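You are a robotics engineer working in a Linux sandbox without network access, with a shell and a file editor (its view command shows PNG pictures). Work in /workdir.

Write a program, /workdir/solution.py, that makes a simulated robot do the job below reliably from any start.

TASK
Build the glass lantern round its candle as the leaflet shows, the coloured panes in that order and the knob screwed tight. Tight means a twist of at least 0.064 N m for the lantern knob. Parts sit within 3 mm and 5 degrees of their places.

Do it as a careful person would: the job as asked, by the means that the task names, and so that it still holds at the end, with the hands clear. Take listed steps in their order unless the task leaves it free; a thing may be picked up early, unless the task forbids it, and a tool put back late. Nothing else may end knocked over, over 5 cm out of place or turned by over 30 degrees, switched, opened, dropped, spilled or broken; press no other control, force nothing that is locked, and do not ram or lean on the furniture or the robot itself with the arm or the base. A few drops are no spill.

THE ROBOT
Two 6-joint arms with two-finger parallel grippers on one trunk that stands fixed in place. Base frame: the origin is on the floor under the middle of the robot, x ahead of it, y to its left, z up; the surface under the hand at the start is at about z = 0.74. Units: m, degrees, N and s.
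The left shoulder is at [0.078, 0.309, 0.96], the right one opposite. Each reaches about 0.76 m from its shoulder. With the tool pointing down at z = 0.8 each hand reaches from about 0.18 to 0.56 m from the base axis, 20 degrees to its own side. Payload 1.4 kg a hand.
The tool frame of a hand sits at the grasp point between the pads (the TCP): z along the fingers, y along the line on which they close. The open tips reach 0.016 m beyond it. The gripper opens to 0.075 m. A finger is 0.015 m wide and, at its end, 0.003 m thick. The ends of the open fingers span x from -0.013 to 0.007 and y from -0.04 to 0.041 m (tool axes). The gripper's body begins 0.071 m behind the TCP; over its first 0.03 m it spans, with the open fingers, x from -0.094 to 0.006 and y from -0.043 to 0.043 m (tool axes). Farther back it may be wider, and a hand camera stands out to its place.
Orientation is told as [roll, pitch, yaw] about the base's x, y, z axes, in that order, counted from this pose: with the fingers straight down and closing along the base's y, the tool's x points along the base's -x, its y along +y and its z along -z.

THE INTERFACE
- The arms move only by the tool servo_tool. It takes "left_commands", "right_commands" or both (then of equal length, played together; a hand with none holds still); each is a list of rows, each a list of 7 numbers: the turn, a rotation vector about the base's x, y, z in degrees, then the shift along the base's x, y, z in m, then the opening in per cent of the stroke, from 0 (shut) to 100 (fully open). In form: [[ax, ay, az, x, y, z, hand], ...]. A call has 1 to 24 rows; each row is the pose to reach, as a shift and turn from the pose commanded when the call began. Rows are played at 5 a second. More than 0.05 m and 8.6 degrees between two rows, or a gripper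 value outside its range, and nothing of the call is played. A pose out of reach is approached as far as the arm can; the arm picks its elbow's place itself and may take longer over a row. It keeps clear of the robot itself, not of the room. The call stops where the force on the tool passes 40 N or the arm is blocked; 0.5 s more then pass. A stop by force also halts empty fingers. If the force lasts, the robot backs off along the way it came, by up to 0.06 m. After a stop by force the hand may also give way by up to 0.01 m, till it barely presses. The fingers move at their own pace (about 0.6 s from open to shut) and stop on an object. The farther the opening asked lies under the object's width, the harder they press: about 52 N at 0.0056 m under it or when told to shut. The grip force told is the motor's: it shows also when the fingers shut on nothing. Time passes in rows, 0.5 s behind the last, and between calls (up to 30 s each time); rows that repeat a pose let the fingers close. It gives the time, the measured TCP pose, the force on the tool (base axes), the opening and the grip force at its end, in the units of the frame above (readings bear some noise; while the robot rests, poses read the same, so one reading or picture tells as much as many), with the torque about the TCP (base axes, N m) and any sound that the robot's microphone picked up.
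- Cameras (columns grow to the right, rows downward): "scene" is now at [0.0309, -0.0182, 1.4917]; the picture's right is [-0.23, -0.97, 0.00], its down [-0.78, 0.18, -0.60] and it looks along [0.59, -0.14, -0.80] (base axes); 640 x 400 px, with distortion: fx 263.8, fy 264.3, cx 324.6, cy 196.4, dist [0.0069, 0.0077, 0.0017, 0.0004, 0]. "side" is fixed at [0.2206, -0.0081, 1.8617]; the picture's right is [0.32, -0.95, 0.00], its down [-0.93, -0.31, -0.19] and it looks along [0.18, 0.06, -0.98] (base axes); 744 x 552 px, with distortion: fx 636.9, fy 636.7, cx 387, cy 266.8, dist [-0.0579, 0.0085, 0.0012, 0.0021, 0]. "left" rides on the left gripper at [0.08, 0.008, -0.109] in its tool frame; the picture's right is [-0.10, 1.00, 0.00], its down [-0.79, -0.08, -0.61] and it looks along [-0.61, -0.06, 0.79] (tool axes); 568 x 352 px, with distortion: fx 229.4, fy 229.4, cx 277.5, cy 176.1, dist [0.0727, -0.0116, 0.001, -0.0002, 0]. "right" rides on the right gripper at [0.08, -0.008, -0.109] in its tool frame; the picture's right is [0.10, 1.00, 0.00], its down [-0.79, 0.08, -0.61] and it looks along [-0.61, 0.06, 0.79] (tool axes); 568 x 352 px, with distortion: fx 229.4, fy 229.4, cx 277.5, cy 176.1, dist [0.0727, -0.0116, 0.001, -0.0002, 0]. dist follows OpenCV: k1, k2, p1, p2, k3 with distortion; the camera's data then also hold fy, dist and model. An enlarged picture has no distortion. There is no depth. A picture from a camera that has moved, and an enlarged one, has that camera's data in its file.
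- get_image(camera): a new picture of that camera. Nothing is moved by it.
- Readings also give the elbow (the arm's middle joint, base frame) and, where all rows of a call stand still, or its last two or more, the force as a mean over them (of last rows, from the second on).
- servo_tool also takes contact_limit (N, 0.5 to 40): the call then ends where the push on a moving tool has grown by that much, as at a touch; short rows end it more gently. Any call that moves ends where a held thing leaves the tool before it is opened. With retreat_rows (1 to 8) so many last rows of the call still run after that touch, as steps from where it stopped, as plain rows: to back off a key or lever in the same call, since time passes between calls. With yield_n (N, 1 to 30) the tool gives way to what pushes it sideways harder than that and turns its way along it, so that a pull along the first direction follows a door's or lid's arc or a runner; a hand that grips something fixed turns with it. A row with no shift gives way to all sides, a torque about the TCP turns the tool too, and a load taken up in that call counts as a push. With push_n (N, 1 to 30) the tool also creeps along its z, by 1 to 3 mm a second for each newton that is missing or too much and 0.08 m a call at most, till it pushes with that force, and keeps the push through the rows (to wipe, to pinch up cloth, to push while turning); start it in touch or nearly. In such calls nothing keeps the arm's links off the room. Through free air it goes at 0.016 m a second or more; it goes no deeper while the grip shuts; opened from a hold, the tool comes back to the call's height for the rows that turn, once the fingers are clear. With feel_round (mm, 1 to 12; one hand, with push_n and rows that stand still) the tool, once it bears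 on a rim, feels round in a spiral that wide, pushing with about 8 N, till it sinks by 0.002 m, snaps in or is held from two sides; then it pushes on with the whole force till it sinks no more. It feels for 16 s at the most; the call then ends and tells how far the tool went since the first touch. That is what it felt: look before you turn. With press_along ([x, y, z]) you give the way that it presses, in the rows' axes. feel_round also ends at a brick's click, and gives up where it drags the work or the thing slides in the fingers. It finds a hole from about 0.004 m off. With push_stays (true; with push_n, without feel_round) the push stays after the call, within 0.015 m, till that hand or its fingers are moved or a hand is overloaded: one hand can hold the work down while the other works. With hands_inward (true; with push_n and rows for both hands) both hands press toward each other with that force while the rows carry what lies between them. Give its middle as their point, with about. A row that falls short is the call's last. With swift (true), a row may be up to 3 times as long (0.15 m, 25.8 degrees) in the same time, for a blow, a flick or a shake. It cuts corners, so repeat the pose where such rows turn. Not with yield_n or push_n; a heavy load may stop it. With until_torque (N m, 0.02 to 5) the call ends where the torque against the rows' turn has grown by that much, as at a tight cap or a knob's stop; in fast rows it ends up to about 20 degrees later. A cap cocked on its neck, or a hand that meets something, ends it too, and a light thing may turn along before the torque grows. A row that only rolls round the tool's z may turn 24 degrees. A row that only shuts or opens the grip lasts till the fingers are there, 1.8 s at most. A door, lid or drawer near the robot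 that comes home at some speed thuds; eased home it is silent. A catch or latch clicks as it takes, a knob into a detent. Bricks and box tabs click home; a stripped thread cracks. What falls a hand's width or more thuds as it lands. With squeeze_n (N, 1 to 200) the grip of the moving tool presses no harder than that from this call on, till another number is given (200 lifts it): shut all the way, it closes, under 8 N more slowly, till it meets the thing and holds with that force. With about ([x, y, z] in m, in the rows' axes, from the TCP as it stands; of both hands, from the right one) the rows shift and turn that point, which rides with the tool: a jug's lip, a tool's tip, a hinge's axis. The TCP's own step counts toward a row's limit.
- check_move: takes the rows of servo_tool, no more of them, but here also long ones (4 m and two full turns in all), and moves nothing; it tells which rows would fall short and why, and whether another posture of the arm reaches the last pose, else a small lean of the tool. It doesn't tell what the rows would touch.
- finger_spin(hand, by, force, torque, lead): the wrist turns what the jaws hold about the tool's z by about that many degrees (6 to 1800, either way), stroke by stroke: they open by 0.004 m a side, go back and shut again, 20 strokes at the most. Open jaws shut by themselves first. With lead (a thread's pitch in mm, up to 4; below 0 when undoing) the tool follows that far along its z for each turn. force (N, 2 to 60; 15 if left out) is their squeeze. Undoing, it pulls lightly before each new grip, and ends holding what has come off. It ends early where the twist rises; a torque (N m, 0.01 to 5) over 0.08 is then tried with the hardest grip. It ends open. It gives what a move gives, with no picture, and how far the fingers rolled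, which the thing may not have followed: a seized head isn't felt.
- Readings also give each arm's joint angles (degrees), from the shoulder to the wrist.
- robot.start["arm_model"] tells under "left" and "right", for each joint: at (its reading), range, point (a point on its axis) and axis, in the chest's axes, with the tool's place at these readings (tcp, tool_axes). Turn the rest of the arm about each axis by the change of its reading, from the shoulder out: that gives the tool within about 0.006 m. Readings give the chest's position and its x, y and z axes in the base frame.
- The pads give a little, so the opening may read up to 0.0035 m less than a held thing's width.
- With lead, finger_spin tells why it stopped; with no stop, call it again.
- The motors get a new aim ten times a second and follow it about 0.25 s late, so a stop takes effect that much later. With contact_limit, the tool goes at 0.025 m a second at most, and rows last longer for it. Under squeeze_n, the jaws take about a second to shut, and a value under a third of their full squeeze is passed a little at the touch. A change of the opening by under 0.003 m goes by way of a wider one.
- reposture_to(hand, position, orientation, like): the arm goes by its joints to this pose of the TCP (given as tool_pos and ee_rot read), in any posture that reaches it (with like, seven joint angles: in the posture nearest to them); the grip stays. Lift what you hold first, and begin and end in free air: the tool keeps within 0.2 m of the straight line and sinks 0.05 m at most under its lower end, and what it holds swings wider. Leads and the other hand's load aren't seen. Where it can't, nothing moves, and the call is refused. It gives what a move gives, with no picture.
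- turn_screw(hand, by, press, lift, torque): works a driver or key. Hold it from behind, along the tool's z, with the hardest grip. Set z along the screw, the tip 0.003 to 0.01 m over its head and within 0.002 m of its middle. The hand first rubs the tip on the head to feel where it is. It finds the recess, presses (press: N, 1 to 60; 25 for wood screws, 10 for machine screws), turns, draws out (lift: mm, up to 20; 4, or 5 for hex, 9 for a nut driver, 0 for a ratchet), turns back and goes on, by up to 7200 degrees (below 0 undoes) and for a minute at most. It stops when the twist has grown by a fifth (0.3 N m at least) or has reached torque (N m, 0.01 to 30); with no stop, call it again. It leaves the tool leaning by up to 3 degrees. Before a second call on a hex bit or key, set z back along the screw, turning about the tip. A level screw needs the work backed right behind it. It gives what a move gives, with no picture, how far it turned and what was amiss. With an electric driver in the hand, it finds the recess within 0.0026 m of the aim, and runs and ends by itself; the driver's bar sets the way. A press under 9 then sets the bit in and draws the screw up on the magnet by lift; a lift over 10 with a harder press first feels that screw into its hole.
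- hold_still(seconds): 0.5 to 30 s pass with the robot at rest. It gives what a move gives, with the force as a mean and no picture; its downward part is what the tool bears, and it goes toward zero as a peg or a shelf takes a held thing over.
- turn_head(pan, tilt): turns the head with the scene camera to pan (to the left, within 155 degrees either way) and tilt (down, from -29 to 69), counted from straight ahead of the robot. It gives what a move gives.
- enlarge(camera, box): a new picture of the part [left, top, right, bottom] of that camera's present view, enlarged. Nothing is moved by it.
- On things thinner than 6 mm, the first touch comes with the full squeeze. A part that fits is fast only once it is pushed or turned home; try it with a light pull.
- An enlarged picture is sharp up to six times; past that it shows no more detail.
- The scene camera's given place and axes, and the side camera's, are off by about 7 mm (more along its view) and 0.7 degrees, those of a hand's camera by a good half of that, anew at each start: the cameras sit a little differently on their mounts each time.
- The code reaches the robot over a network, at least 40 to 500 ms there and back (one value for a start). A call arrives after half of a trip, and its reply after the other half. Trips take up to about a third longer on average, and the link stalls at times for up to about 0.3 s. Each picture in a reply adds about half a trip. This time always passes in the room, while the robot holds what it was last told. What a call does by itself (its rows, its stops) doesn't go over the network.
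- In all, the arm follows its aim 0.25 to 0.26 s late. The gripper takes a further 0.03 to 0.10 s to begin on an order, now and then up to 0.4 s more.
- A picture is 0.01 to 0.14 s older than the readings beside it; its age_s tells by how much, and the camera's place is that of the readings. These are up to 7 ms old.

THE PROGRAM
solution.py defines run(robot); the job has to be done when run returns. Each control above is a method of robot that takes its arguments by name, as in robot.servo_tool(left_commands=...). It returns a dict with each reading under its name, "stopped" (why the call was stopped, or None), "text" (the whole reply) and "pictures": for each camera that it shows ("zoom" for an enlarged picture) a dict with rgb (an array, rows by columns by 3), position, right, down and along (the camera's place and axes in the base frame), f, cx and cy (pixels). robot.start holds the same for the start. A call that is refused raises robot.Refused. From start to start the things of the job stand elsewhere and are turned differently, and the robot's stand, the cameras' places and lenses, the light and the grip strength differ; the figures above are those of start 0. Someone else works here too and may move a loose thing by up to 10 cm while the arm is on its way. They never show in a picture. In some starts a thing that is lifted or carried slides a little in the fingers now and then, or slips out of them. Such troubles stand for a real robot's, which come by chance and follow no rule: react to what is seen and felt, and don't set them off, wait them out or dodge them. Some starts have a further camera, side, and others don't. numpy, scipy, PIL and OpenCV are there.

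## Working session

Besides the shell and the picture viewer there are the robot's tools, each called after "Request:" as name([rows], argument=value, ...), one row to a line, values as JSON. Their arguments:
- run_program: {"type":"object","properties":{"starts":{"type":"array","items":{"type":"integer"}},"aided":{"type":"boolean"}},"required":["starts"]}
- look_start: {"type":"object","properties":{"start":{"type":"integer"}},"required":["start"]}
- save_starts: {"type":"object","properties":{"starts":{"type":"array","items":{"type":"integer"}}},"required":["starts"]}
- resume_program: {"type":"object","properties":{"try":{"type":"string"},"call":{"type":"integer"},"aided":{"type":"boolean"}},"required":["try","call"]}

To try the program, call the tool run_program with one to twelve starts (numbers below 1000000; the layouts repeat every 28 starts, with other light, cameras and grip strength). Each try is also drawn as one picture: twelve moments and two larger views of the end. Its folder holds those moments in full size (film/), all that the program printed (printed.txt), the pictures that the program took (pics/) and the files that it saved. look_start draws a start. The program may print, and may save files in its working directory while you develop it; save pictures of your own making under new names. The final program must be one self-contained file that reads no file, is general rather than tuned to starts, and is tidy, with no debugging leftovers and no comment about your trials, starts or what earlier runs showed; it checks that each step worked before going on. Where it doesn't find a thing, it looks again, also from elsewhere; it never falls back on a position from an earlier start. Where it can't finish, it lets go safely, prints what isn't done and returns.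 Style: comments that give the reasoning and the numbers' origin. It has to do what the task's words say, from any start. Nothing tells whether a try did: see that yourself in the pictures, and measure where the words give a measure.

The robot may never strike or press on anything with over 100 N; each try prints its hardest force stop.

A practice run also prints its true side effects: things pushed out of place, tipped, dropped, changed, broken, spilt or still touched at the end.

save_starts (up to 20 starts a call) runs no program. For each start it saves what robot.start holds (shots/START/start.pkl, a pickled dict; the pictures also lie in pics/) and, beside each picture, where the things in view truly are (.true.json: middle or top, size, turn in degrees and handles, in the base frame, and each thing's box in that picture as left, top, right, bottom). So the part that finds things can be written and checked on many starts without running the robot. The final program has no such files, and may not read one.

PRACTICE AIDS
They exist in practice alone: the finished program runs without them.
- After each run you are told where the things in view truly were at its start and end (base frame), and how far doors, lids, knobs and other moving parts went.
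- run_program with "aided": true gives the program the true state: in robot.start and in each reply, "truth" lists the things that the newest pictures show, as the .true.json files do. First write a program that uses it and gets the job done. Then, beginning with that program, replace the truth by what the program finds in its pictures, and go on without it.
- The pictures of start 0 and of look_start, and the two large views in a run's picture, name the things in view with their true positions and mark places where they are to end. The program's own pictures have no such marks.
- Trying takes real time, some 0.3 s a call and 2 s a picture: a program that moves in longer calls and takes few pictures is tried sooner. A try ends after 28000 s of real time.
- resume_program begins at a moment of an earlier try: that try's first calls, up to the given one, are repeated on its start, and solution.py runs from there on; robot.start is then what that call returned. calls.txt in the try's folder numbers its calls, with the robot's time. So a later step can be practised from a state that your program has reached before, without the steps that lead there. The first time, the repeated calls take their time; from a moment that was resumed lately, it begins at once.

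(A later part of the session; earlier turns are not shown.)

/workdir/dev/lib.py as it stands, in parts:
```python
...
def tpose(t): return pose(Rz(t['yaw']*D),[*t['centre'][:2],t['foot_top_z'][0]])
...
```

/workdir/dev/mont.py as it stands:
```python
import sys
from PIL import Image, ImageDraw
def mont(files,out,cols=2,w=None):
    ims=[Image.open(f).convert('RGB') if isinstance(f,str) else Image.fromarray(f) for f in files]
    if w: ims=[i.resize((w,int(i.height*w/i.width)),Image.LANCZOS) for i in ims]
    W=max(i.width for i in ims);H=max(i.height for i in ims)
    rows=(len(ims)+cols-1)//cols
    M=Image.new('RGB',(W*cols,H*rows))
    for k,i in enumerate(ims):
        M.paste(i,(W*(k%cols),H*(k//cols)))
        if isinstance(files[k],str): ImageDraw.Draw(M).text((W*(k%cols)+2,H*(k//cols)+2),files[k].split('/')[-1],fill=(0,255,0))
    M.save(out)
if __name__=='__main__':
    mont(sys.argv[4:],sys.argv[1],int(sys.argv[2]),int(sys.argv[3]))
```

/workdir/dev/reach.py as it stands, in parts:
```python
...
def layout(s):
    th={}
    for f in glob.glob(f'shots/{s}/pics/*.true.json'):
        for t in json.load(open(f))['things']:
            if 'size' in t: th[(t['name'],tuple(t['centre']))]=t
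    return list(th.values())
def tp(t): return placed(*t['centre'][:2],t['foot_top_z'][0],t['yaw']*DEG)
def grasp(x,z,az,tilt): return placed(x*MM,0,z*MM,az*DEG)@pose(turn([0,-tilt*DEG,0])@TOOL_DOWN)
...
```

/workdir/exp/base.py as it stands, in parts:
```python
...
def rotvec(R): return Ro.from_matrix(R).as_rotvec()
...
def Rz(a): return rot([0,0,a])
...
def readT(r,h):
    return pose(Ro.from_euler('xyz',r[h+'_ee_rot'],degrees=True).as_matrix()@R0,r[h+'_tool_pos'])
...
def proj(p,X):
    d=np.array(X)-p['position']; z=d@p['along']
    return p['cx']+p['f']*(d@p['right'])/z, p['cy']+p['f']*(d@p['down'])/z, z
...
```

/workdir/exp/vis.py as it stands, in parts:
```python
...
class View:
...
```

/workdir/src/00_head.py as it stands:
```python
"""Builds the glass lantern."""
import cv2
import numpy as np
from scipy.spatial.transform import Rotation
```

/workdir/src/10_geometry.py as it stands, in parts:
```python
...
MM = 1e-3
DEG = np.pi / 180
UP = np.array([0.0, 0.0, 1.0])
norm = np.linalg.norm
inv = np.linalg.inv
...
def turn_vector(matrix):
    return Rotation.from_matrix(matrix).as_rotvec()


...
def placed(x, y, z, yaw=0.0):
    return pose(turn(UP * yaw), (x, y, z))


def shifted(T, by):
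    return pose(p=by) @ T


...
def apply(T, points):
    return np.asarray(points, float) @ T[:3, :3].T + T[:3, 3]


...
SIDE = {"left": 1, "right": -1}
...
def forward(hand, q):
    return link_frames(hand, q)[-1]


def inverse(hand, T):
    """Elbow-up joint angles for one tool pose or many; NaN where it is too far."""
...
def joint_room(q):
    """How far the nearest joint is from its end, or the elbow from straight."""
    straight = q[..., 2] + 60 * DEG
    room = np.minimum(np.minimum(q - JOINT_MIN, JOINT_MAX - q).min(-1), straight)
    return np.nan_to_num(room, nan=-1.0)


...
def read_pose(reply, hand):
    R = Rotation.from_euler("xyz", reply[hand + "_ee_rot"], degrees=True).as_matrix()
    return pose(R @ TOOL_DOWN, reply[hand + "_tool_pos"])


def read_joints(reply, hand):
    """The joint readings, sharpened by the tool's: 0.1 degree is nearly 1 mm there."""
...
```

```bash
cd /workdir && python3 dev/mont.py view/a.png 3 600 $(for s in 28 29 30 31 32 33 34 36 37 38 39 41; do ls runs/011_start$s/pics/*zoom.png | head -1; done); cat runs/011_start30/calls.txt | cut -c1-150; python3 -c "
import pickle,glob
for f in sorted(glob.glob('runs/011*/log.pkl')):
    L=pickle.load(open(f,'rb'));print(f,{t['name']:(t['centre'],t['size'],t['yaw']) for e in L for t in e['truth'] or [] if 'leaf' in t['name']})
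" | head -5
```

```text
1 5.6 s servo_tool
2 9.2 s servo_tool
3 15.0 s servo_tool
4 20.0 s servo_tool
5 20.5 s get_image
6 21.2 s enlarge
7 22.0 s enlarge
8 22.8 s enlarge
runs/011_start28/log.pkl {}
runs/011_start29/log.pkl {}
runs/011_start30/log.pkl {}
runs/011_start31/log.pkl {}
runs/011_start32/log.pkl {}
```

View /workdir/view/a.png

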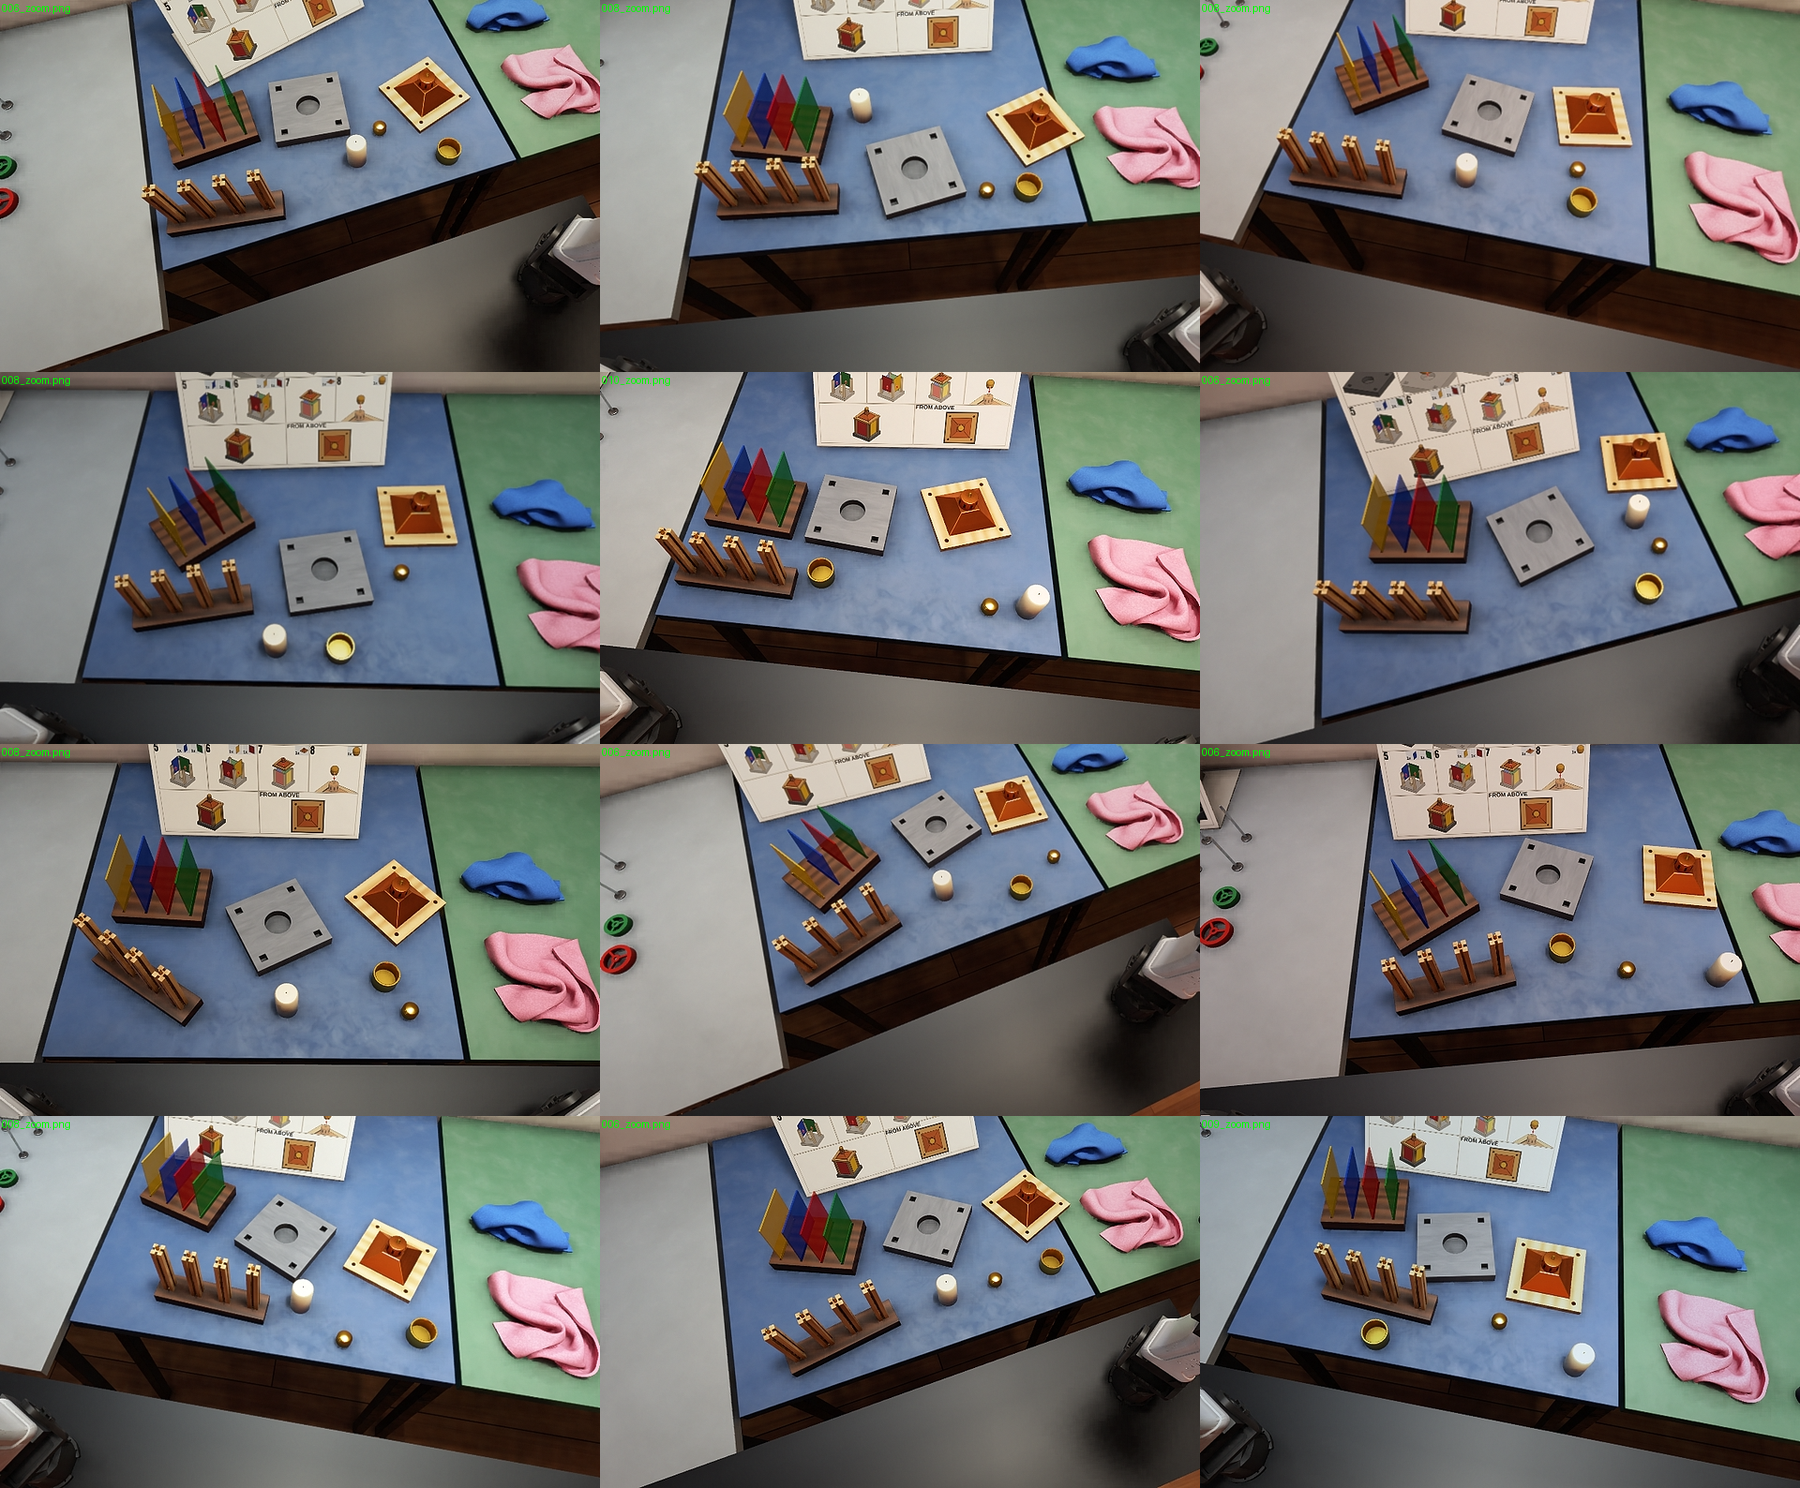

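```bash
cd /workdir
cat > src/20_shapes.py <<'E'


# ---------------------------------------------------------------- shapes

def rectangle(length, width=None, x=0, y=0):
    half = np.array([length, width or length]) / 2
    return np.array([[1, -1], [1, 1], [-1, 1], [-1, -1]]) * half + [x, y]


def circle(count):
    angles = (np.arange(count) + 0.5) * 2 * np.pi / count
    return np.c_[np.cos(angles), np.sin(angles)]


def at_height(outline, z):
    return np.c_[outline, np.full(len(outline), z)] * MM


class Shape:
    """The edges that the cameras look for, and the convex solids that hide
    other things and are kept clear of. Sizes go in as mm; z = 0 is the foot."""

    def __init__(self, symmetry=1, colour="warm"):
        self.symmetry = symmetry    # turns about z that look alike; 0 if round
        self.colour = colour
        self.edges, self.cones, self.solids = [], [], []
        self.hull = np.zeros((0, 3))

    def line(self, a, b):
        self.edges.append(np.array([[a, b]], float) * MM)

    def loop(self, outline, z):
        for a, b in zip(outline, np.roll(outline, -1, 0)):
            self.line([*a, z], [*b, z])

    def ring(self, radius, z, x=0, y=0):
        """A circle as short tangents, so that every sample lies on it."""
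        rays = circle(48 if radius > 10 else 16)
        points, along = rays * radius + [x, y], rays[:, ::-1] * [-0.05, 0.05]
        tangents = np.stack([at_height(points - along, z), at_height(points + along, z)], 1)
        self.edges += np.split(tangents, 4)

    def solid(self, lower, z0, z1, upper=None):
        a, b = at_height(lower, z0), at_height(lower if upper is None else upper, z1)
        normals = np.cross(np.roll(a + b, -1, 0) - a - b, b - a)
        normals /= norm(normals, axis=1)[:, None]
        self.solids.append((np.r_[normals, [UP, -UP]],
                            np.r_[(normals * a).sum(1), z1 * MM, -z0 * MM]))
        rims = zip(np.r_[a, b, a], np.r_[np.roll(a, 1, 0), np.roll(b, 1, 0), b])
        points = [np.linspace(p, q, int(norm(q - p) / (16 * MM)) + 2) for p, q in rims]
        self.hull = np.unique(np.concatenate([self.hull] + points).round(5), axis=0)
        self.middle = (self.hull.min(0) + self.hull.max(0)) / 2
        self.radius = norm(self.hull - self.middle, axis=1).max()

    def prism(self, lower, z0, z1, upper=None, foot=True):
        upper = lower if upper is None else upper
        self.solid(lower, z0, z1, upper)
        self.loop(upper, z1)
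        if foot:
            self.loop(lower, z0)
        for a, b in zip(lower, upper):
            self.line([*a, z0], [*b, z1])

    def lathe(self, profile, rings=()):
        for (r0, z0), (r1, z1) in zip(profile, profile[1:]):
            self.cones.append(np.array([r0, z0, r1, z1]) * MM)
            rays = circle(12 if r0 > 5 else 6)
            self.solid(rays * r0, z0, z1, rays * r1)
        for i in rings:
            self.ring(*profile[i])

    def segments(self, eye):
        """All edges, with the round parts' outlines as seen from eye, and each one's number."""
        edges = list(self.edges)
        bearing, distance = np.arctan2(eye[1], eye[0]), np.hypot(eye[0], eye[1])
        for r0, z0, r1, z1 in self.cones:
            cosine = (r0 + (r1 - r0) * (eye[2] - z0) / (z1 - z0)) / distance
            if abs(cosine) < 1:
                for a in bearing + np.arccos(cosine) * np.array([1, -1]):
                    ray = np.array([np.cos(a), np.sin(a)])
                    edges.append(np.array([[[*ray * r0, z0], [*ray * r1, z1]]]))
        return np.concatenate(edges), np.repeat(np.arange(len(edges)), list(map(len, edges)))

    def hides(self, eye, points, grow):
        """Which of the points have one of the solids, grown so much, between them and eye."""
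        hidden = np.zeros(len(points), bool)
        for normals, offsets in self.solids:
            a, b = points @ normals.T - offsets - grow, normals @ eye - offsets - grow
            crossing = a / np.where(a == b, 1, a - b)
            enter = np.where(a > 0, np.where(b < 0, crossing, 2), 0).max(1)
            leave = np.where((a <= 0) & (b > 0), crossing, 1).min(1)
            hidden |= enter < leave
        return hidden

    def distance(self, points):
        """Distance to the nearest solid; too small, never too large, off its corners."""
        return np.min([(points @ n.T - d).max(-1) for n, d in self.solids], 0)


# The kit's sizes in mm, measured on enlarged pictures of its parts.
PITCH = 110             # between the sockets of the base, and the holes of the roof
BASE_TOP = 26
TENON = 15              # the length of a post's square foot
POST_TOP = 140          # from the post's foot, without the pin
PANE = (98, 3, 122)
CHIMNEY_TOP = 64
STUD_TOP = 73
PANES_FROM_ABOVE = ("red", "yellow", "green", "blue")    # the leaflet's ring, anticlockwise


def base_shape():
    shape = Shape(4, "grey")
    shape.prism(rectangle(150), 0, BASE_TOP, foot=False)    # its foot is lost in shadow
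    for x, y in rectangle(PITCH):
        shape.loop(rectangle(13, 13, x, y), BASE_TOP)
    shape.ring(24.75, BASE_TOP)
    return shape


def cup_shape():
    shape = Shape(0)
    shape.lathe([(23.5, 0), (23.5, 31.8)], rings=(0, 1))
    return shape


def candle_shape():
    shape = Shape(0, "pale")
    shape.lathe([(19, 0), (19, 66.5), (17, 69.3)], rings=(0, 2))
    shape.solid(rectangle(2), 69, 77)
    return shape


def post_shape():
    shape = Shape(4)
    shape.prism(rectangle(12), 2, TENON)
    shape.prism(rectangle(20), TENON + 0.5, POST_TOP)
    for x, y in np.r_[rectangle(20, 4.5), rectangle(4.5, 20)]:
        shape.line([x, y, TENON], [x, y, POST_TOP])
    shape.solid(circle(6) * 3.3, POST_TOP, POST_TOP + 10)
    return shape


def pane_shape(colour):
    shape = Shape(2, colour)
    shape.prism(rectangle(*PANE[:2]), 0, PANE[2])
    return shape


def roof_shape():
    shape = Shape(4)
    shape.prism(rectangle(140), 0, 12)
    for x, y in rectangle(PITCH):
        shape.ring(4.1, 12, x, y)
    shape.prism(rectangle(94.2), 13.9, 40, rectangle(35.7))
    shape.lathe([(16.6, 40), (16.6, CHIMNEY_TOP)], rings=(1,))
    shape.lathe([(2.7, CHIMNEY_TOP), (2.7, STUD_TOP)])
    return shape


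def knob_shape():
    shape = Shape(0)
    shape.lathe([(11, 0), (11, 7)], rings=(0,))
    shape.lathe([(14, 7), (14, 20.1), (11.1, 24.9), (5, 27.7)], rings=(0, 1, 2))
    return shape


def block_shape(length, width, height):
    shape = Shape(2)
    shape.prism(rectangle(length, width), 0, height, foot=False)
    return shape


# ---------------------------------------------------------------- the arm's body
# Measured on pictures that one hand took of the other, in mm.

# Sections of a finger in the tool frame: z, least x, most x, thickness.
FINGER = np.array([[-65, -90, 9, 23], [-50, -56, 8, 21], [-40, -43, 8, 17],
                   [-20, -29, 7, 10], [0, -17, 6, 5], [16, -7, 5, 3]])
STROKE = 75 * MM
# Balls (x, y, z, radius) round the upper arm, the forearm, the wrist and, in the
# tool frame, round the gripper's body and its camera.
LINK_BALLS = {
    1: [(0, 0, z, 48) for z in (70, 135, 200, 264)],
    2: [(x, 0, 60, 42) for x in (50, 100, 150, 200, 245)],
    3: [(38, 0, -30, 42), (68, 0, -74, 42), (0, 0, -74, 42)],
    6: [(x, y, -79, 16) for x in (-78, -55, -32, -9) for y in (-31, 0, 31)]
       + [(-44, 0, -120, 36), (-75, 0, -100, 22), (85, 0, -120, 24)]
       + [(x, 0, -123, 12) for x in (5, 28, 50)]}


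def finger_shape(opening):
    shape = Shape()
    for side in (1, -1):
        cuts = [rectangle(x1 - x0, thick, (x0 + x1) / 2, side * (opening / MM + thick) / 2)
                for _, x0, x1, thick in FINGER]
        for i in range(len(FINGER) - 1):
            shape.solid(cuts[i], FINGER[i, 0], FINGER[i + 1, 0], cuts[i + 1])
    shape.solid(rectangle(98, 90, -43), -92, -65)
    return shape


def finger_balls(opening):
    balls = []
    for z in (14.5, 7, -1, -9, -18, -28, -40, -55):
        x0, x1, thick = (np.interp(z, FINGER[:, 0], column) for column in FINGER.T[1:])
        for x in np.linspace(x0 + thick / 2, x1 - thick / 2, 3 if z > -50 else 4):
            balls += [(x, side * (opening / MM + thick) / 2, z, thick / 2) for side in (1, -1)]
    return np.array(balls) * MM


def carried(frames, balls):
    """Balls fixed to a frame (or to many), in the room: centre and radius of each."""
    centres = balls[:, :3] @ np.swapaxes(frames[..., :3, :3], -1, -2) + frames[..., None, :3, 3]
    return np.concatenate([centres, np.broadcast_to(balls[:, 3:], centres[..., :1].shape)], -1)


def link_balls(frames):
    return np.concatenate([carried(frames[k], np.array(balls) * MM)
                           for k, balls in LINK_BALLS.items()], -2)
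E
cat > dev/reach2.py <<'E'
exec(open('dev/reach.py').read().split("if __name__")[0]);exec(open('src/20_shapes.py').read())
P=post_shape()
def clear(G,w):
    b=np.r_[carried(G,finger_balls(w)),carried(G,np.array(LINK_BALLS[6])*MM)]
    return min((P.distance(b[:,:3]-[s*.055,0,-.015])-b[:,3]).min() for s in (1,-1))/MM
pane=pane_shape('red')
def body(G): b=carried(G,np.array(LINK_BALLS[6])*MM);return (pane.distance(b[:,:3])-b[:,3]).min()/MM
opts=[(x,d,t) for x in (-30,-20,-10,0,10,20,30) for d in (0,5,10,20,30,40) for t in range(-30,71,5) if clear(grasp(x,122-d,0,t),.003)>4 and body(grasp(x,122-d,0,t))>5]
Gs=np.array([grasp(x,122-d,az,t) for x,d,t in opts for az in (0,180)])
if __name__=='__main__':
  for d in (0,5,10,20,30,40): print(d,[max([t for x,dd,t in opts if (x,dd)==(xx,d)]+[-99]) for xx in (-30,-20,-10,0,10,20,30)])
  for dL in (.42,.46,.48,.5,.52,.54,.56,.58):
    row=[]
    for yaw in range(0,46,9):
        B=placed(.06+dL,.3,.74,yaw*DEG);w=[]
        for k in range(4):
            T=B@placed(0,0,0,k*np.pi/2)@placed(0,.055,.026)@Gs
            r=np.minimum(joint_room(inverse('left',T)),joint_room(inverse('left',shifted(T,UP*.143))))/DEG
            w.append((int(r.max()),opts[r.argmax()//2]))
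        row.append(min(w))
    print(dL,row)
E
python3 dev/reach2.py
```

```text
0 [30, 50, 50, 60, 70, 70, -99]
5 [15, 40, 50, 55, 65, 65, -99]
10 [10, 30, 45, 50, 60, 60, -99]
20 [5, 25, 30, 45, 45, 50, -99]
30 [0, 15, 30, 35, 40, 45, -99]
40 [0, 10, 20, 30, 35, 40, -99]
0.42 [(-57, (-30, 0, -20)), (-57, (-30, 0, -20)), (2, (20, 5, 65)), (24, (20, 0, 65)), (34, (20, 10, 55)), (41, (0, 0, 55))]
0.46 [(-57, (-30, 0, -20)), (-57, (-30, 0, -20)), (-57, (-30, 0, -20)), (20, (20, 0, 70)), (33, (10, 10, 60)), (40, (0, 5, 55))]
0.48 [(-57, (-30, 0, -20)), (-57, (-30, 0, -20)), (-57, (-30, 0, -20)), (15, (20, 0, 70)), (30, (20, 5, 65)), (38, (0, 0, 60))]
0.5 [(-57, (-30, 0, -20)), (-57, (-30, 0, -20)), (-57, (-30, 0, -20)), (0, (20, 0, 70)), (26, (20, 0, 70)), (36, (20, 0, 65))]
0.52 [(-57, (-30, 0, -20)), (-57, (-30, 0, -20)), (-57, (-30, 0, -20)), (-57, (-30, 0, -20)), (20, (10, 0, 70)), (33, (20, 0, 70))]
0.54 [(-57, (-30, 0, -20)), (-57, (-30, 0, -20)), (-57, (-30, 0, -20)), (-57, (-30, 0, -20)), (6, (10, 0, 70)), (30, (10, 0, 70))]
0.56 [(-57, (-30, 0, -20)), (-57, (-30, 0, -20)), (-57, (-30, 0, -20)), (-57, (-30, 0, -20)), (-57, (-30, 0, -20)), (19, (10, 0, 70))]
0.58 [(-57, (-30, 0, -20)), (-57, (-30, 0, -20)), (-57, (-30, 0, -20)), (-57, (-30, 0, -20)), (-57, (-30, 0, -20)), (3, (10, 0, 70))]
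```

```bash
cd /workdir && cat > dev/reach3.py <<'E'
exec(open('dev/reach.py').read().split("if __name__")[0]);exec(open('src/20_shapes.py').read())
bs=base_shape();pts=bs.hull[bs.hull[:,2]<.001]+[0,0,.008]
def plane(p):
    c,s=np.cos(p[...,2:]),np.sin(p[...,2:]);return np.stack([p[...,:1]+c*pts[:,0]-s*pts[:,1],p[...,1:2]+s*pts[:,0]+c*pts[:,1],c*0+.748],-1)
rng=np.random.default_rng(0)
for s in range(28):
    th=layout(s);g=lambda n:[t for t in th if n in t['name']]
    B=g('lantern base')[0];p0=np.array([*B['centre'][:2],B['yaw']*DEG])
    m=lambda L,d=0:placed(*np.mean([t['centre'][:2] for t in L],0),.74,(L[0]['yaw']+d)*DEG)
    obs=[(block_shape(210,52,24),m(g('grooved'))),(block_shape(170,120,28),m(g('glass pane'),90)),(block_shape(140,140,12),tp(g('lantern roof')[0])),(knob_shape(),tp(g('lantern knob')[0])),(cup_shape(),tp(g('brass candle')[0])),(candle_shape(),tp(g('cream')[0]))]
    edge=min(T[0,3] for _,T in obs)-.04
    xy=p0[:2]+np.mgrid[-.2:.1:.01,-.12:.15:.01].reshape(2,-1).T;r=xy-[.06,.3];dL=norm(r,axis=1);az=np.arctan2(r[:,1],r[:,0])
    dy=(az-p0[2])%(np.pi/2)-np.pi/4;P=np.c_[xy,p0[2]+dy]
    path=p0+(P-p0)[:,None]*np.linspace(0,1,10)[:,None];X=plane(path)
    Dd=[sh.distance(apply(inv(T),X)).min(-1) for sh,T in obs];ok=[(d>=np.minimum(.012,d[:,:1]-.001)).all(1) for d in Dd];on=X[:,-1,:,0].min(1)>edge
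    out=[]
    for n in (6,4,3):
        k=np.all(ok[:n],0)&on
        if not k.any(): out.append('none');continue
        i=np.where(k,dL,9).argmin();out.append('dL %.2f move %.2f turn %3d'%(dL[i],norm(xy[i]-p0[:2]),dy[i]/DEG))
    print(s,'dL %.2f'%norm(p0[:2]-[.06,.3]),'gap',[int(d[0,0]/MM) for d in Dd],out)
E
python3 dev/reach3.py
```

```text
Traceback (most recent call last):
  File "/workdir/dev/reach3.py", line 14, in <module>
    path=p0+(P-p0)[:,None]*np.linspace(0,1,10)[:,None];X=plane(path)
                                                         ~~~~~^^^^^^
  File "/workdir/dev/reach3.py", line 4, in plane
    c,s=np.cos(p[...,2:]),np.sin(p[...,2:]);return np.stack([p[...,:1]+c*pts[:,0]-s*pts[:,1],p[...,1:2]+s*pts[:,0]+c*pts[:,1],c*0+.748],-1)
                                                   ~~~~~~~~^^^^^^^^^^^^^^^^^^^^^^^^^^^^^^^^^^^^^^^^^^^^^^^^^^^^^^^^^^^^^^^^^^^^^^^^^^^^^^^^
ValueError: all input arrays must have the same shape
```

```bash
cd /workdir && sed -i 's/c\*0+.748/c*pts[:,0]*0+.748/' dev/reach3.py && python3 dev/reach3.py
```

```text
0 dL 0.60 gap [104, 28, 63, 16, 176, 40] ['dL 0.56 move 0.04 turn  14', 'dL 0.49 move 0.15 turn   4', 'dL 0.49 move 0.15 turn   4']
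1 dL 0.49 gap [56, 82, 104, 15, 91, 58] ['dL 0.45 move 0.05 turn  -4', 'dL 0.45 move 0.05 turn  -4', 'dL 0.45 move 0.05 turn  -4']
2 dL 0.55 gap [88, 50, 42, 30, 121, 54] ['dL 0.47 move 0.10 turn  32', 'dL 0.41 move 0.15 turn  21', 'dL 0.41 move 0.15 turn  21']
3 dL 0.48 gap [63, 61, 47, 16, 51, 42] ['dL 0.43 move 0.04 turn  -9', 'dL 0.39 move 0.10 turn -16', 'dL 0.39 move 0.10 turn -16']
4 dL 0.47 gap [61, 28, 46, 70, 39, 175] ['dL 0.47 move 0.01 turn  25', 'dL 0.37 move 0.11 turn  17', 'dL 0.37 move 0.11 turn  17']
5 dL 0.52 gap [70, 31, 71, 31, 96, 58] ['dL 0.41 move 0.12 turn -21', 'dL 0.41 move 0.12 turn -21', 'dL 0.41 move 0.12 turn -21']
6 dL 0.46 gap [92, 38, 59, 58, 94, 54] ['dL 0.39 move 0.07 turn -16', 'dL 0.34 move 0.13 turn -21', 'dL 0.34 move 0.13 turn -21']
7 dL 0.52 gap [56, 35, 86, 53, 80, 166] ['dL 0.45 move 0.08 turn   7', 'dL 0.37 move 0.20 turn  -5', 'dL 0.37 move 0.20 turn  -5']
8 dL 0.69 gap [121, 59, 21, 54, 144, 52] ['dL 0.61 move 0.07 turn -12', 'dL 0.52 move 0.19 turn -20', 'dL 0.52 move 0.19 turn -20']
9 dL 0.62 gap [87, 45, 103, 38, 46, 180] ['dL 0.55 move 0.07 turn  31', 'dL 0.52 move 0.17 turn  16', 'dL 0.52 move 0.17 turn  16']
10 dL 0.54 gap [46, 64, 52, 40, 216, 26] ['dL 0.50 move 0.05 turn -42', 'dL 0.50 move 0.05 turn -42', 'dL 0.50 move 0.05 turn -42']
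11 dL 0.60 gap [80, 50, 28, 20, 170, 46] ['dL 0.54 move 0.06 turn  38', 'dL 0.50 move 0.13 turn  30', 'dL 0.50 move 0.13 turn  30']
12 dL 0.50 gap [129, 48, 41, 81, 182, 58] ['dL 0.40 move 0.10 turn  15', 'dL 0.40 move 0.10 turn  15', 'dL 0.40 move 0.10 turn  15']
13 dL 0.48 gap [26, 24, 26, 18, 107, 127] ['dL 0.48 move 0.00 turn   8', 'dL 0.48 move 0.00 turn   8', 'dL 0.48 move 0.00 turn   8']
14 dL 0.60 gap [51, 70, 31, 71, 103, 58] ['dL 0.52 move 0.09 turn  -2', 'dL 0.43 move 0.20 turn -12', 'dL 0.43 move 0.20 turn -12']
15 dL 0.45 gap [64, 31, 41, 46, 110, 44] ['dL 0.39 move 0.06 turn -39', 'dL 0.30 move 0.17 turn  37', 'dL 0.30 move 0.17 turn  37']
16 dL 0.54 gap [67, 44, 40, 59, 74, 58] ['dL 0.50 move 0.04 turn  30', 'dL 0.48 move 0.17 turn  11', 'dL 0.48 move 0.17 turn  11']
17 dL 0.52 gap [41, 60, 105, 71, 40, 49] ['dL 0.47 move 0.05 turn  10', 'dL 0.40 move 0.14 turn  -1', 'dL 0.40 move 0.14 turn  -1']
18 dL 0.52 gap [112, 32, 42, 81, 79, 58] ['dL 0.44 move 0.08 turn  29', 'dL 0.41 move 0.13 turn  23', 'dL 0.41 move 0.13 turn  23']
19 dL 0.55 gap [48, 62, 73, 44, 20, 58] ['dL 0.50 move 0.06 turn -12', 'dL 0.48 move 0.07 turn -15', 'dL 0.48 move 0.07 turn -15']
20 dL 0.51 gap [81, 45, 49, 16, 131, 58] ['dL 0.46 move 0.05 turn  24', 'dL 0.46 move 0.05 turn  24', 'dL 0.42 move 0.15 turn  11']
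21 dL 0.56 gap [59, 14, 68, 16, 138, 58] ['dL 0.52 move 0.06 turn   1', 'dL 0.48 move 0.14 turn  -5', 'dL 0.48 move 0.14 turn  -5']
22 dL 0.47 gap [97, 46, 69, 57, 52, 43] ['dL 0.43 move 0.04 turn  32', 'dL 0.34 move 0.14 turn  25', 'dL 0.34 move 0.14 turn  25']
23 dL 0.53 gap [17, 16, 99, 24, 51, 120] ['dL 0.54 move 0.01 turn  24', 'dL 0.54 move 0.01 turn  24', 'dL 0.54 move 0.01 turn  24']
24 dL 0.57 gap [124, 62, 50, 72, 87, 58] ['dL 0.50 move 0.07 turn  12', 'dL 0.41 move 0.18 turn   1', 'dL 0.41 move 0.18 turn   1']
25 dL 0.50 gap [132, 36, 14, 29, 76, 58] ['dL 0.45 move 0.09 turn  36', 'dL 0.34 move 0.16 turn  39', 'dL 0.34 move 0.16 turn  39']
26 dL 0.42 gap [16, 67, 69, 16, 30, 34] ['dL 0.37 move 0.07 turn   9', 'dL 0.37 move 0.07 turn   9', 'dL 0.37 move 0.07 turn   9']
27 dL 0.48 gap [37, 22, 21, 36, 220, 148] ['dL 0.48 move 0.01 turn  13', 'dL 0.48 move 0.01 turn  13', 'dL 0.48 move 0.01 turn  13']
```

```bash
cd /workdir
cat > /tmp/t.py <<'E'
exec(open('/workdir/dev/lib.py').read())
import glob,collections
C=collections.defaultdict(list)
for f in sorted(glob.glob('runs/011*/log.pkl')):
    L=pickle.load(open(f,'rb'));e=[e for e in L if e['kind']=='zoom'][0];p=e['pictures']['zoom'];im=cv2.GaussianBlur(p['rgb'],(0,0),1)
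    hsv=cv2.cvtColor(im,cv2.COLOR_RGB2HSV_FULL)
    for t in e['truth']:
        P={'lantern base':[[45,0,26],[-45,0,26],[0,45,26],[0,-45,26]],'lantern roof':[[60,0,12],[0,-60,12],[30,0,30],[-30,0,30]],'brass candle cup':[[0,0,16],[0,0,30],[0,0,2]],'cream pillar candle':[[0,0,10],[0,0,40],[8,0,69]],'lantern knob':[[0,0,8],[0,0,25]],'grooved post':[[0,0,40],[0,0,100],[27,0,15],[0,20,15]]}.get(t['name'],[[0,0,110],[-30,0,60]] if 'glass' in t['name'] else [])
        for k,x in enumerate(P):
            u,v,_=proj(p,apply(tpose(t),np.array(x)*MM));C[t['name']].append(hsv[int(v),int(u)])
    m=(hsv[...,0]>140)&(hsv[...,0]<170)&(hsv[...,1]>60);C['table']+=list(hsv[m][::200])
for k,v in C.items(): v=np.array(v,float)*[360/256,1/255,1];print(k,np.percentile(v,[5,25,50,75,95],axis=0).T.round(2).tolist())
L=pickle.load(open('runs/010_start0/log.pkl','rb'));S=pickle.load(open('shots/0/start.pkl','rb'))
print({k:v for k,v in S['pictures']['left'].items() if k!='rgb'})
for e in L:
    if e['kind']=='zoom' and e['cam']=='left':
        M=inv(readT(e,'left'))@View(e['pictures']['zoom']).T;print((M[:3,3]*1e3).round(1),(rotvec(M[:3,:3])/D).round(2))
p=S['pictures']['scene'];print({k:v for k,v in p.items() if k!='rgb'})
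for u,v,z in ((232,187,.74),(337,150,.74),(204,103,1.006),(322,68,1.006)):
    d=p['along']+p['right']*(u-p['cx'])/p['f']+p['down']*(v-p['cy'])/p['f'];X=p['position']+d*(z-p['position'][2])/d[2];print(Rz(-17*D)@(X-[.826,-.037,.74]))
E
python3 /tmp/t.py
```

```text
lantern base [[6.61, 20.74, 29.53, 90.35, 211.36], [0.02, 0.03, 0.06, 0.07, 0.09], [140.7, 153.0, 162.5, 170.0, 178.0]]
grooved post [[14.06, 18.28, 19.69, 23.91, 218.6], [0.3, 0.51, 0.69, 0.79, 0.86], [44.55, 61.0, 81.5, 104.0, 136.45]]
red glass pane [[2.81, 4.22, 125.16, 350.16, 355.57], [0.47, 0.75, 0.9, 0.92, 0.93], [72.2, 92.25, 101.5, 108.5, 114.0]]
yellow glass pane [[33.75, 36.21, 36.56, 38.32, 83.25], [0.22, 0.66, 0.77, 0.92, 0.94], [81.0, 103.75, 125.0, 128.75, 156.25]]
green glass pane [[94.43, 100.55, 107.58, 144.84, 165.02], [0.54, 0.66, 0.69, 0.71, 0.79], [44.9, 53.75, 62.5, 67.5, 100.95]]
blue glass pane [[220.01, 226.41, 238.36, 242.23, 245.88], [0.57, 0.61, 0.64, 0.74, 0.83], [59.75, 70.75, 75.5, 94.0, 146.75]]
brass candle cup [[27.42, 40.43, 43.59, 46.41, 54.84], [0.45, 0.69, 0.73, 0.78, 0.84], [84.25, 163.5, 197.5, 208.75, 229.5]]
cream pillar candle [[23.55, 32.34, 40.78, 49.22, 211.29], [0.05, 0.09, 0.13, 0.3, 0.44], [114.75, 184.0, 220.5, 240.25, 250.75]]
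lantern roof [[17.37, 18.28, 27.42, 40.78, 104.34], [0.16, 0.35, 0.61, 0.89, 0.94], [105.05, 138.75, 174.0, 215.0, 236.0]]
lantern knob [[20.74, 33.75, 37.27, 42.54, 202.85], [0.11, 0.37, 0.55, 0.7, 0.82], [59.2, 107.75, 126.0, 171.25, 226.5]]
table [[213.75, 215.16, 217.97, 219.38, 222.19], [0.25, 0.3, 0.35, 0.4, 0.57], [78.0, 131.0, 150.0, 165.0, 192.0]]
{'position': array([0.1995, 0.4501, 1.0723]), 'right': array([0.0939, 0.9955, 0.0067]), 'down': array([ 0.7873, -0.0783,  0.6116]), 'along': array([ 0.6094, -0.0521, -0.7911]), 'f': 229.4, 'cx': 277.5, 'cy': 176.1, 'fy': 229.4, 'dist': array([ 0.0727, -0.0116,  0.001 , -0.0002,  0.    ]), 'model': 'radial', 'age_s': 0.025}
[  79.4    8.9 -109.6] [-28.35 -31.44  91.77]
[  79.7    8.6 -109.5] [-28.37 -31.41  91.75]
[  79.7    8.6 -109.5] [-28.37 -31.42  91.75]
[  79.5    8.6 -109.9] [-28.33 -31.35  91.74]
[  79.9    8.7 -110. ] [-28.39 -31.43  91.71]
[  79.9    8.7 -110. ] [-28.39 -31.43  91.71]
[  79.9    8.2 -110. ] [-28.48 -31.35  91.74]
[  79.9    8.3 -110.1] [-28.48 -31.35  91.74]
[  79.8    8.3 -110. ] [-28.49 -31.35  91.74]
[  79.8    8.3 -110. ] [-28.49 -31.35  91.74]
{'position': array([ 0.0309, -0.0182,  1.4917]), 'right': array([-0.2291, -0.9734,  0.    ]), 'down': array([-0.7775,  0.1829, -0.6017]), 'along': array([ 0.5857, -0.1378, -0.7987]), 'f': 263.8, 'cx': 324.6, 'cy': 196.4, 'fy': 264.3, 'dist': array([0.0069, 0.0077, 0.0017, 0.0004, 0.    ]), 'model': 'radial', 'age_s': 0.042}
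[-0.0574  0.2368  0.    ]
[-0.0849 -0.1991 -0.    ]
[0.0698 0.2086 0.266 ]
[ 0.0715 -0.2203  0.266 ]
```

```bash
cd /workdir && cat > exp/e7.py <<'E'

import pickle
def run(robot):
    aim={h:read_pose(robot.start,h) for h in SIDE};log=[];rng=np.random.default_rng(0)
    def play(Q):
        k={}
        for h in SIDE:
            Ts=forward(h,Q[h]);k[h+'_commands']=[[*map(float,turn_vector(T[:3,:3]@aim[h][:3,:3].T)/DEG),*map(float,T[:3,3]-aim[h][:3,3]),100] for T in Ts];aim[h]=Ts[-1]
        r=robot.servo_tool(**k);return np.array([read_joints(r,h) for h in SIDE])
    g={'left':np.array([-8,20,0,-55,20,30])*DEG,'right':np.array([5,25,-5,-45,-5,10])*DEG}
    play({h:np.linspace(inverse(h,aim[h]),g[h],25)[1:] for h in SIDE})
    s=np.array([1,1,1,-1,1,1])*DEG
    S={'A':[2,2,0],'B':[2,2,1.33,.66,0],'C':[2.5,2.5,1.2,.55,.22,.07,0],'D':[2,2,1.4,1.2,1,.8,.6,.4,.2,0],'E':[2,3.5,3.5,1.75,0],'F':[2,2,1.33,.66,0,.3],'G':[2.5,2.5,.3,0]}
    for name,prof in S.items():
        for i in range(12):
            d=rng.uniform(-.3,.3,6)*DEG
            a=play({h:g[h]+d+np.outer(prof,s) for h in SIDE});r=robot.hold_still(seconds=.5);b=np.array([read_joints(r,h) for h in SIDE])
            log.append((name,np.array([g[h]+d for h in SIDE]),a,b))
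    pickle.dump(log,open('log.pkl','wb'))
E
cat src/00_head.py src/10_geometry.py exp/e7.py > solution.py
```

```text
(no output)
```

Request:
run_program(starts=[30,17], aided=true)

```text
start 30: the program ran to its end; ended at 313 s after 169 calls; force stops 0; side effects: none; picture: runs/012_start30/film.png
truly, at the start (base frame, m): lantern base middle [0.544, 0.037, 0.753], turned -9.0 degrees; grooved post middle [0.345, 0.352, 0.824], turned -86.0 degrees; grooved post middle [0.348, 0.298, 0.824], turned -86.0 degrees; grooved post middle [0.352, 0.244, 0.824], turned -86.0 degrees; grooved post middle [0.355, 0.19, 0.824], turned -86.0 degrees; red glass pane middle [0.603, 0.263, 0.809], turned 38.0 degrees; yellow glass pane middle [0.554, 0.327, 0.809], turned 38.0 degrees; green glass pane middle [0.629, 0.23, 0.809], turned 38.0 degrees; blue glass pane middle [0.58, 0.293, 0.809], turned 38.0 degrees; brass candle cup middle [0.384, -0.154, 0.756], turned -13.0 degrees; cream pillar candle middle [0.395, 0.058, 0.778], turned -21.0 degrees; lantern roof middle [0.584, -0.167, 0.776], turned 100.0 degrees; lantern knob middle [0.451, -0.145, 0.754], turned -30.0 degrees; post holder middle [0.35, 0.271, 0.752], turned -86.0 degrees; pane holder middle [0.592, 0.278, 0.754], turned -52.0 degrees
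truly, at the end (base frame, m): lantern base middle [0.544, 0.037, 0.753], turned -9.0 degrees; grooved post middle [0.345, 0.352, 0.824], turned -86.0 degrees; grooved post middle [0.348, 0.298, 0.824], turned -86.0 degrees; grooved post middle [0.352, 0.244, 0.824], turned -86.0 degrees; grooved post middle [0.355, 0.19, 0.824], turned -86.0 degrees; red glass pane middle [0.603, 0.263, 0.809], turned 38.0 degrees; yellow glass pane middle [0.554, 0.327, 0.809], turned 38.0 degrees; green glass pane middle [0.629, 0.23, 0.809], turned 38.0 degrees; blue glass pane middle [0.58, 0.293, 0.809], turned 38.0 degrees; brass candle cup middle [0.384, -0.154, 0.756], turned -13.0 degrees; cream pillar candle middle [0.395, 0.058, 0.778], turned -21.0 degrees; lantern roof middle [0.584, -0.167, 0.776], turned 100.0 degrees; lantern knob middle [0.451, -0.145, 0.754], turned -30.0 degrees; pane holder middle [0.592, 0.278, 0.754], turned -52.0 degrees; pink face cloth middle [0.43, -0.438, 0.757], its own corners [[0.424, -0.348, 0.743], [0.392, -0.463, 0.743], [0.5, -0.467, 0.753], [0.522, -0.351, 0.743]], 42% lying open; blue face cloth middle [0.65, -0.419, 0.767], its own corners [[0.647, -0.35, 0.743], [0.651, -0.453, 0.743], [0.614, -0.525, 0.743], [0.708, -0.423, 0.767]], 21% lying open

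start 17: the program ran to its end; ended at 304 s after 169 calls; force stops 0; side effects: none; picture: runs/012_start17/film.png
truly, at the start (base frame, m): lantern base middle [0.463, -0.021, 0.753], turned -92.0 degrees; grooved post middle [0.309, 0.279, 0.824], turned -86.0 degrees; grooved post middle [0.313, 0.225, 0.824], turned -86.0 degrees; grooved post middle [0.317, 0.171, 0.824], turned -86.0 degrees; grooved post middle [0.321, 0.117, 0.824], turned -86.0 degrees; red glass pane middle [0.479, 0.191, 0.809], turned 5.0 degrees; yellow glass pane middle [0.473, 0.271, 0.809], turned 5.0 degrees; green glass pane middle [0.483, 0.149, 0.809], turned 5.0 degrees; blue glass pane middle [0.476, 0.229, 0.809], turned 5.0 degrees; brass candle cup middle [0.321, -0.064, 0.756], turned 105.0 degrees; cream pillar candle middle [0.479, -0.165, 0.778], turned -4.0 degrees; lantern roof middle [0.472, -0.275, 0.776], turned 86.0 degrees; lantern knob middle [0.276, -0.279, 0.754], turned 141.0 degrees; post holder middle [0.315, 0.198, 0.752], turned -86.0 degrees; pane holder middle [0.478, 0.21, 0.754], turned -85.0 degrees; leaflet middle [0.667, -0.016, 0.873], turned -91.0 degrees
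truly, at the end (base frame, m): lantern base middle [0.463, -0.021, 0.753], turned -92.0 degrees; grooved post middle [0.309, 0.279, 0.824], turned -86.0 degrees; grooved post middle [0.313, 0.225, 0.824], turned -86.0 degrees; grooved post middle [0.317, 0.171, 0.824], turned -86.0 degrees; grooved post middle [0.321, 0.117, 0.824], turned -86.0 degrees; red glass pane middle [0.479, 0.191, 0.809], turned 5.0 degrees; yellow glass pane middle [0.473, 0.271, 0.809], turned 5.0 degrees; green glass pane middle [0.483, 0.149, 0.809], turned 5.0 degrees; blue glass pane middle [0.476, 0.229, 0.809], turned 5.0 degrees; brass candle cup middle [0.321, -0.064, 0.756], turned 105.0 degrees; cream pillar candle middle [0.479, -0.165, 0.778], turned -4.0 degrees; lantern roof middle [0.472, -0.275, 0.776], turned 86.0 degrees; lantern knob middle [0.276, -0.279, 0.754], turned 141.0 degrees; pane holder middle [0.478, 0.21, 0.754], turned -85.0 degrees; blue face cloth middle [0.55, -0.519, 0.767], its own corners [[0.547, -0.45, 0.743], [0.551, -0.554, 0.743], [0.514, -0.625, 0.743], [0.608, -0.523, 0.767]], 21% lying open; post holder middle [0.315, 0.198, 0.752], turned -86.0 degrees
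```

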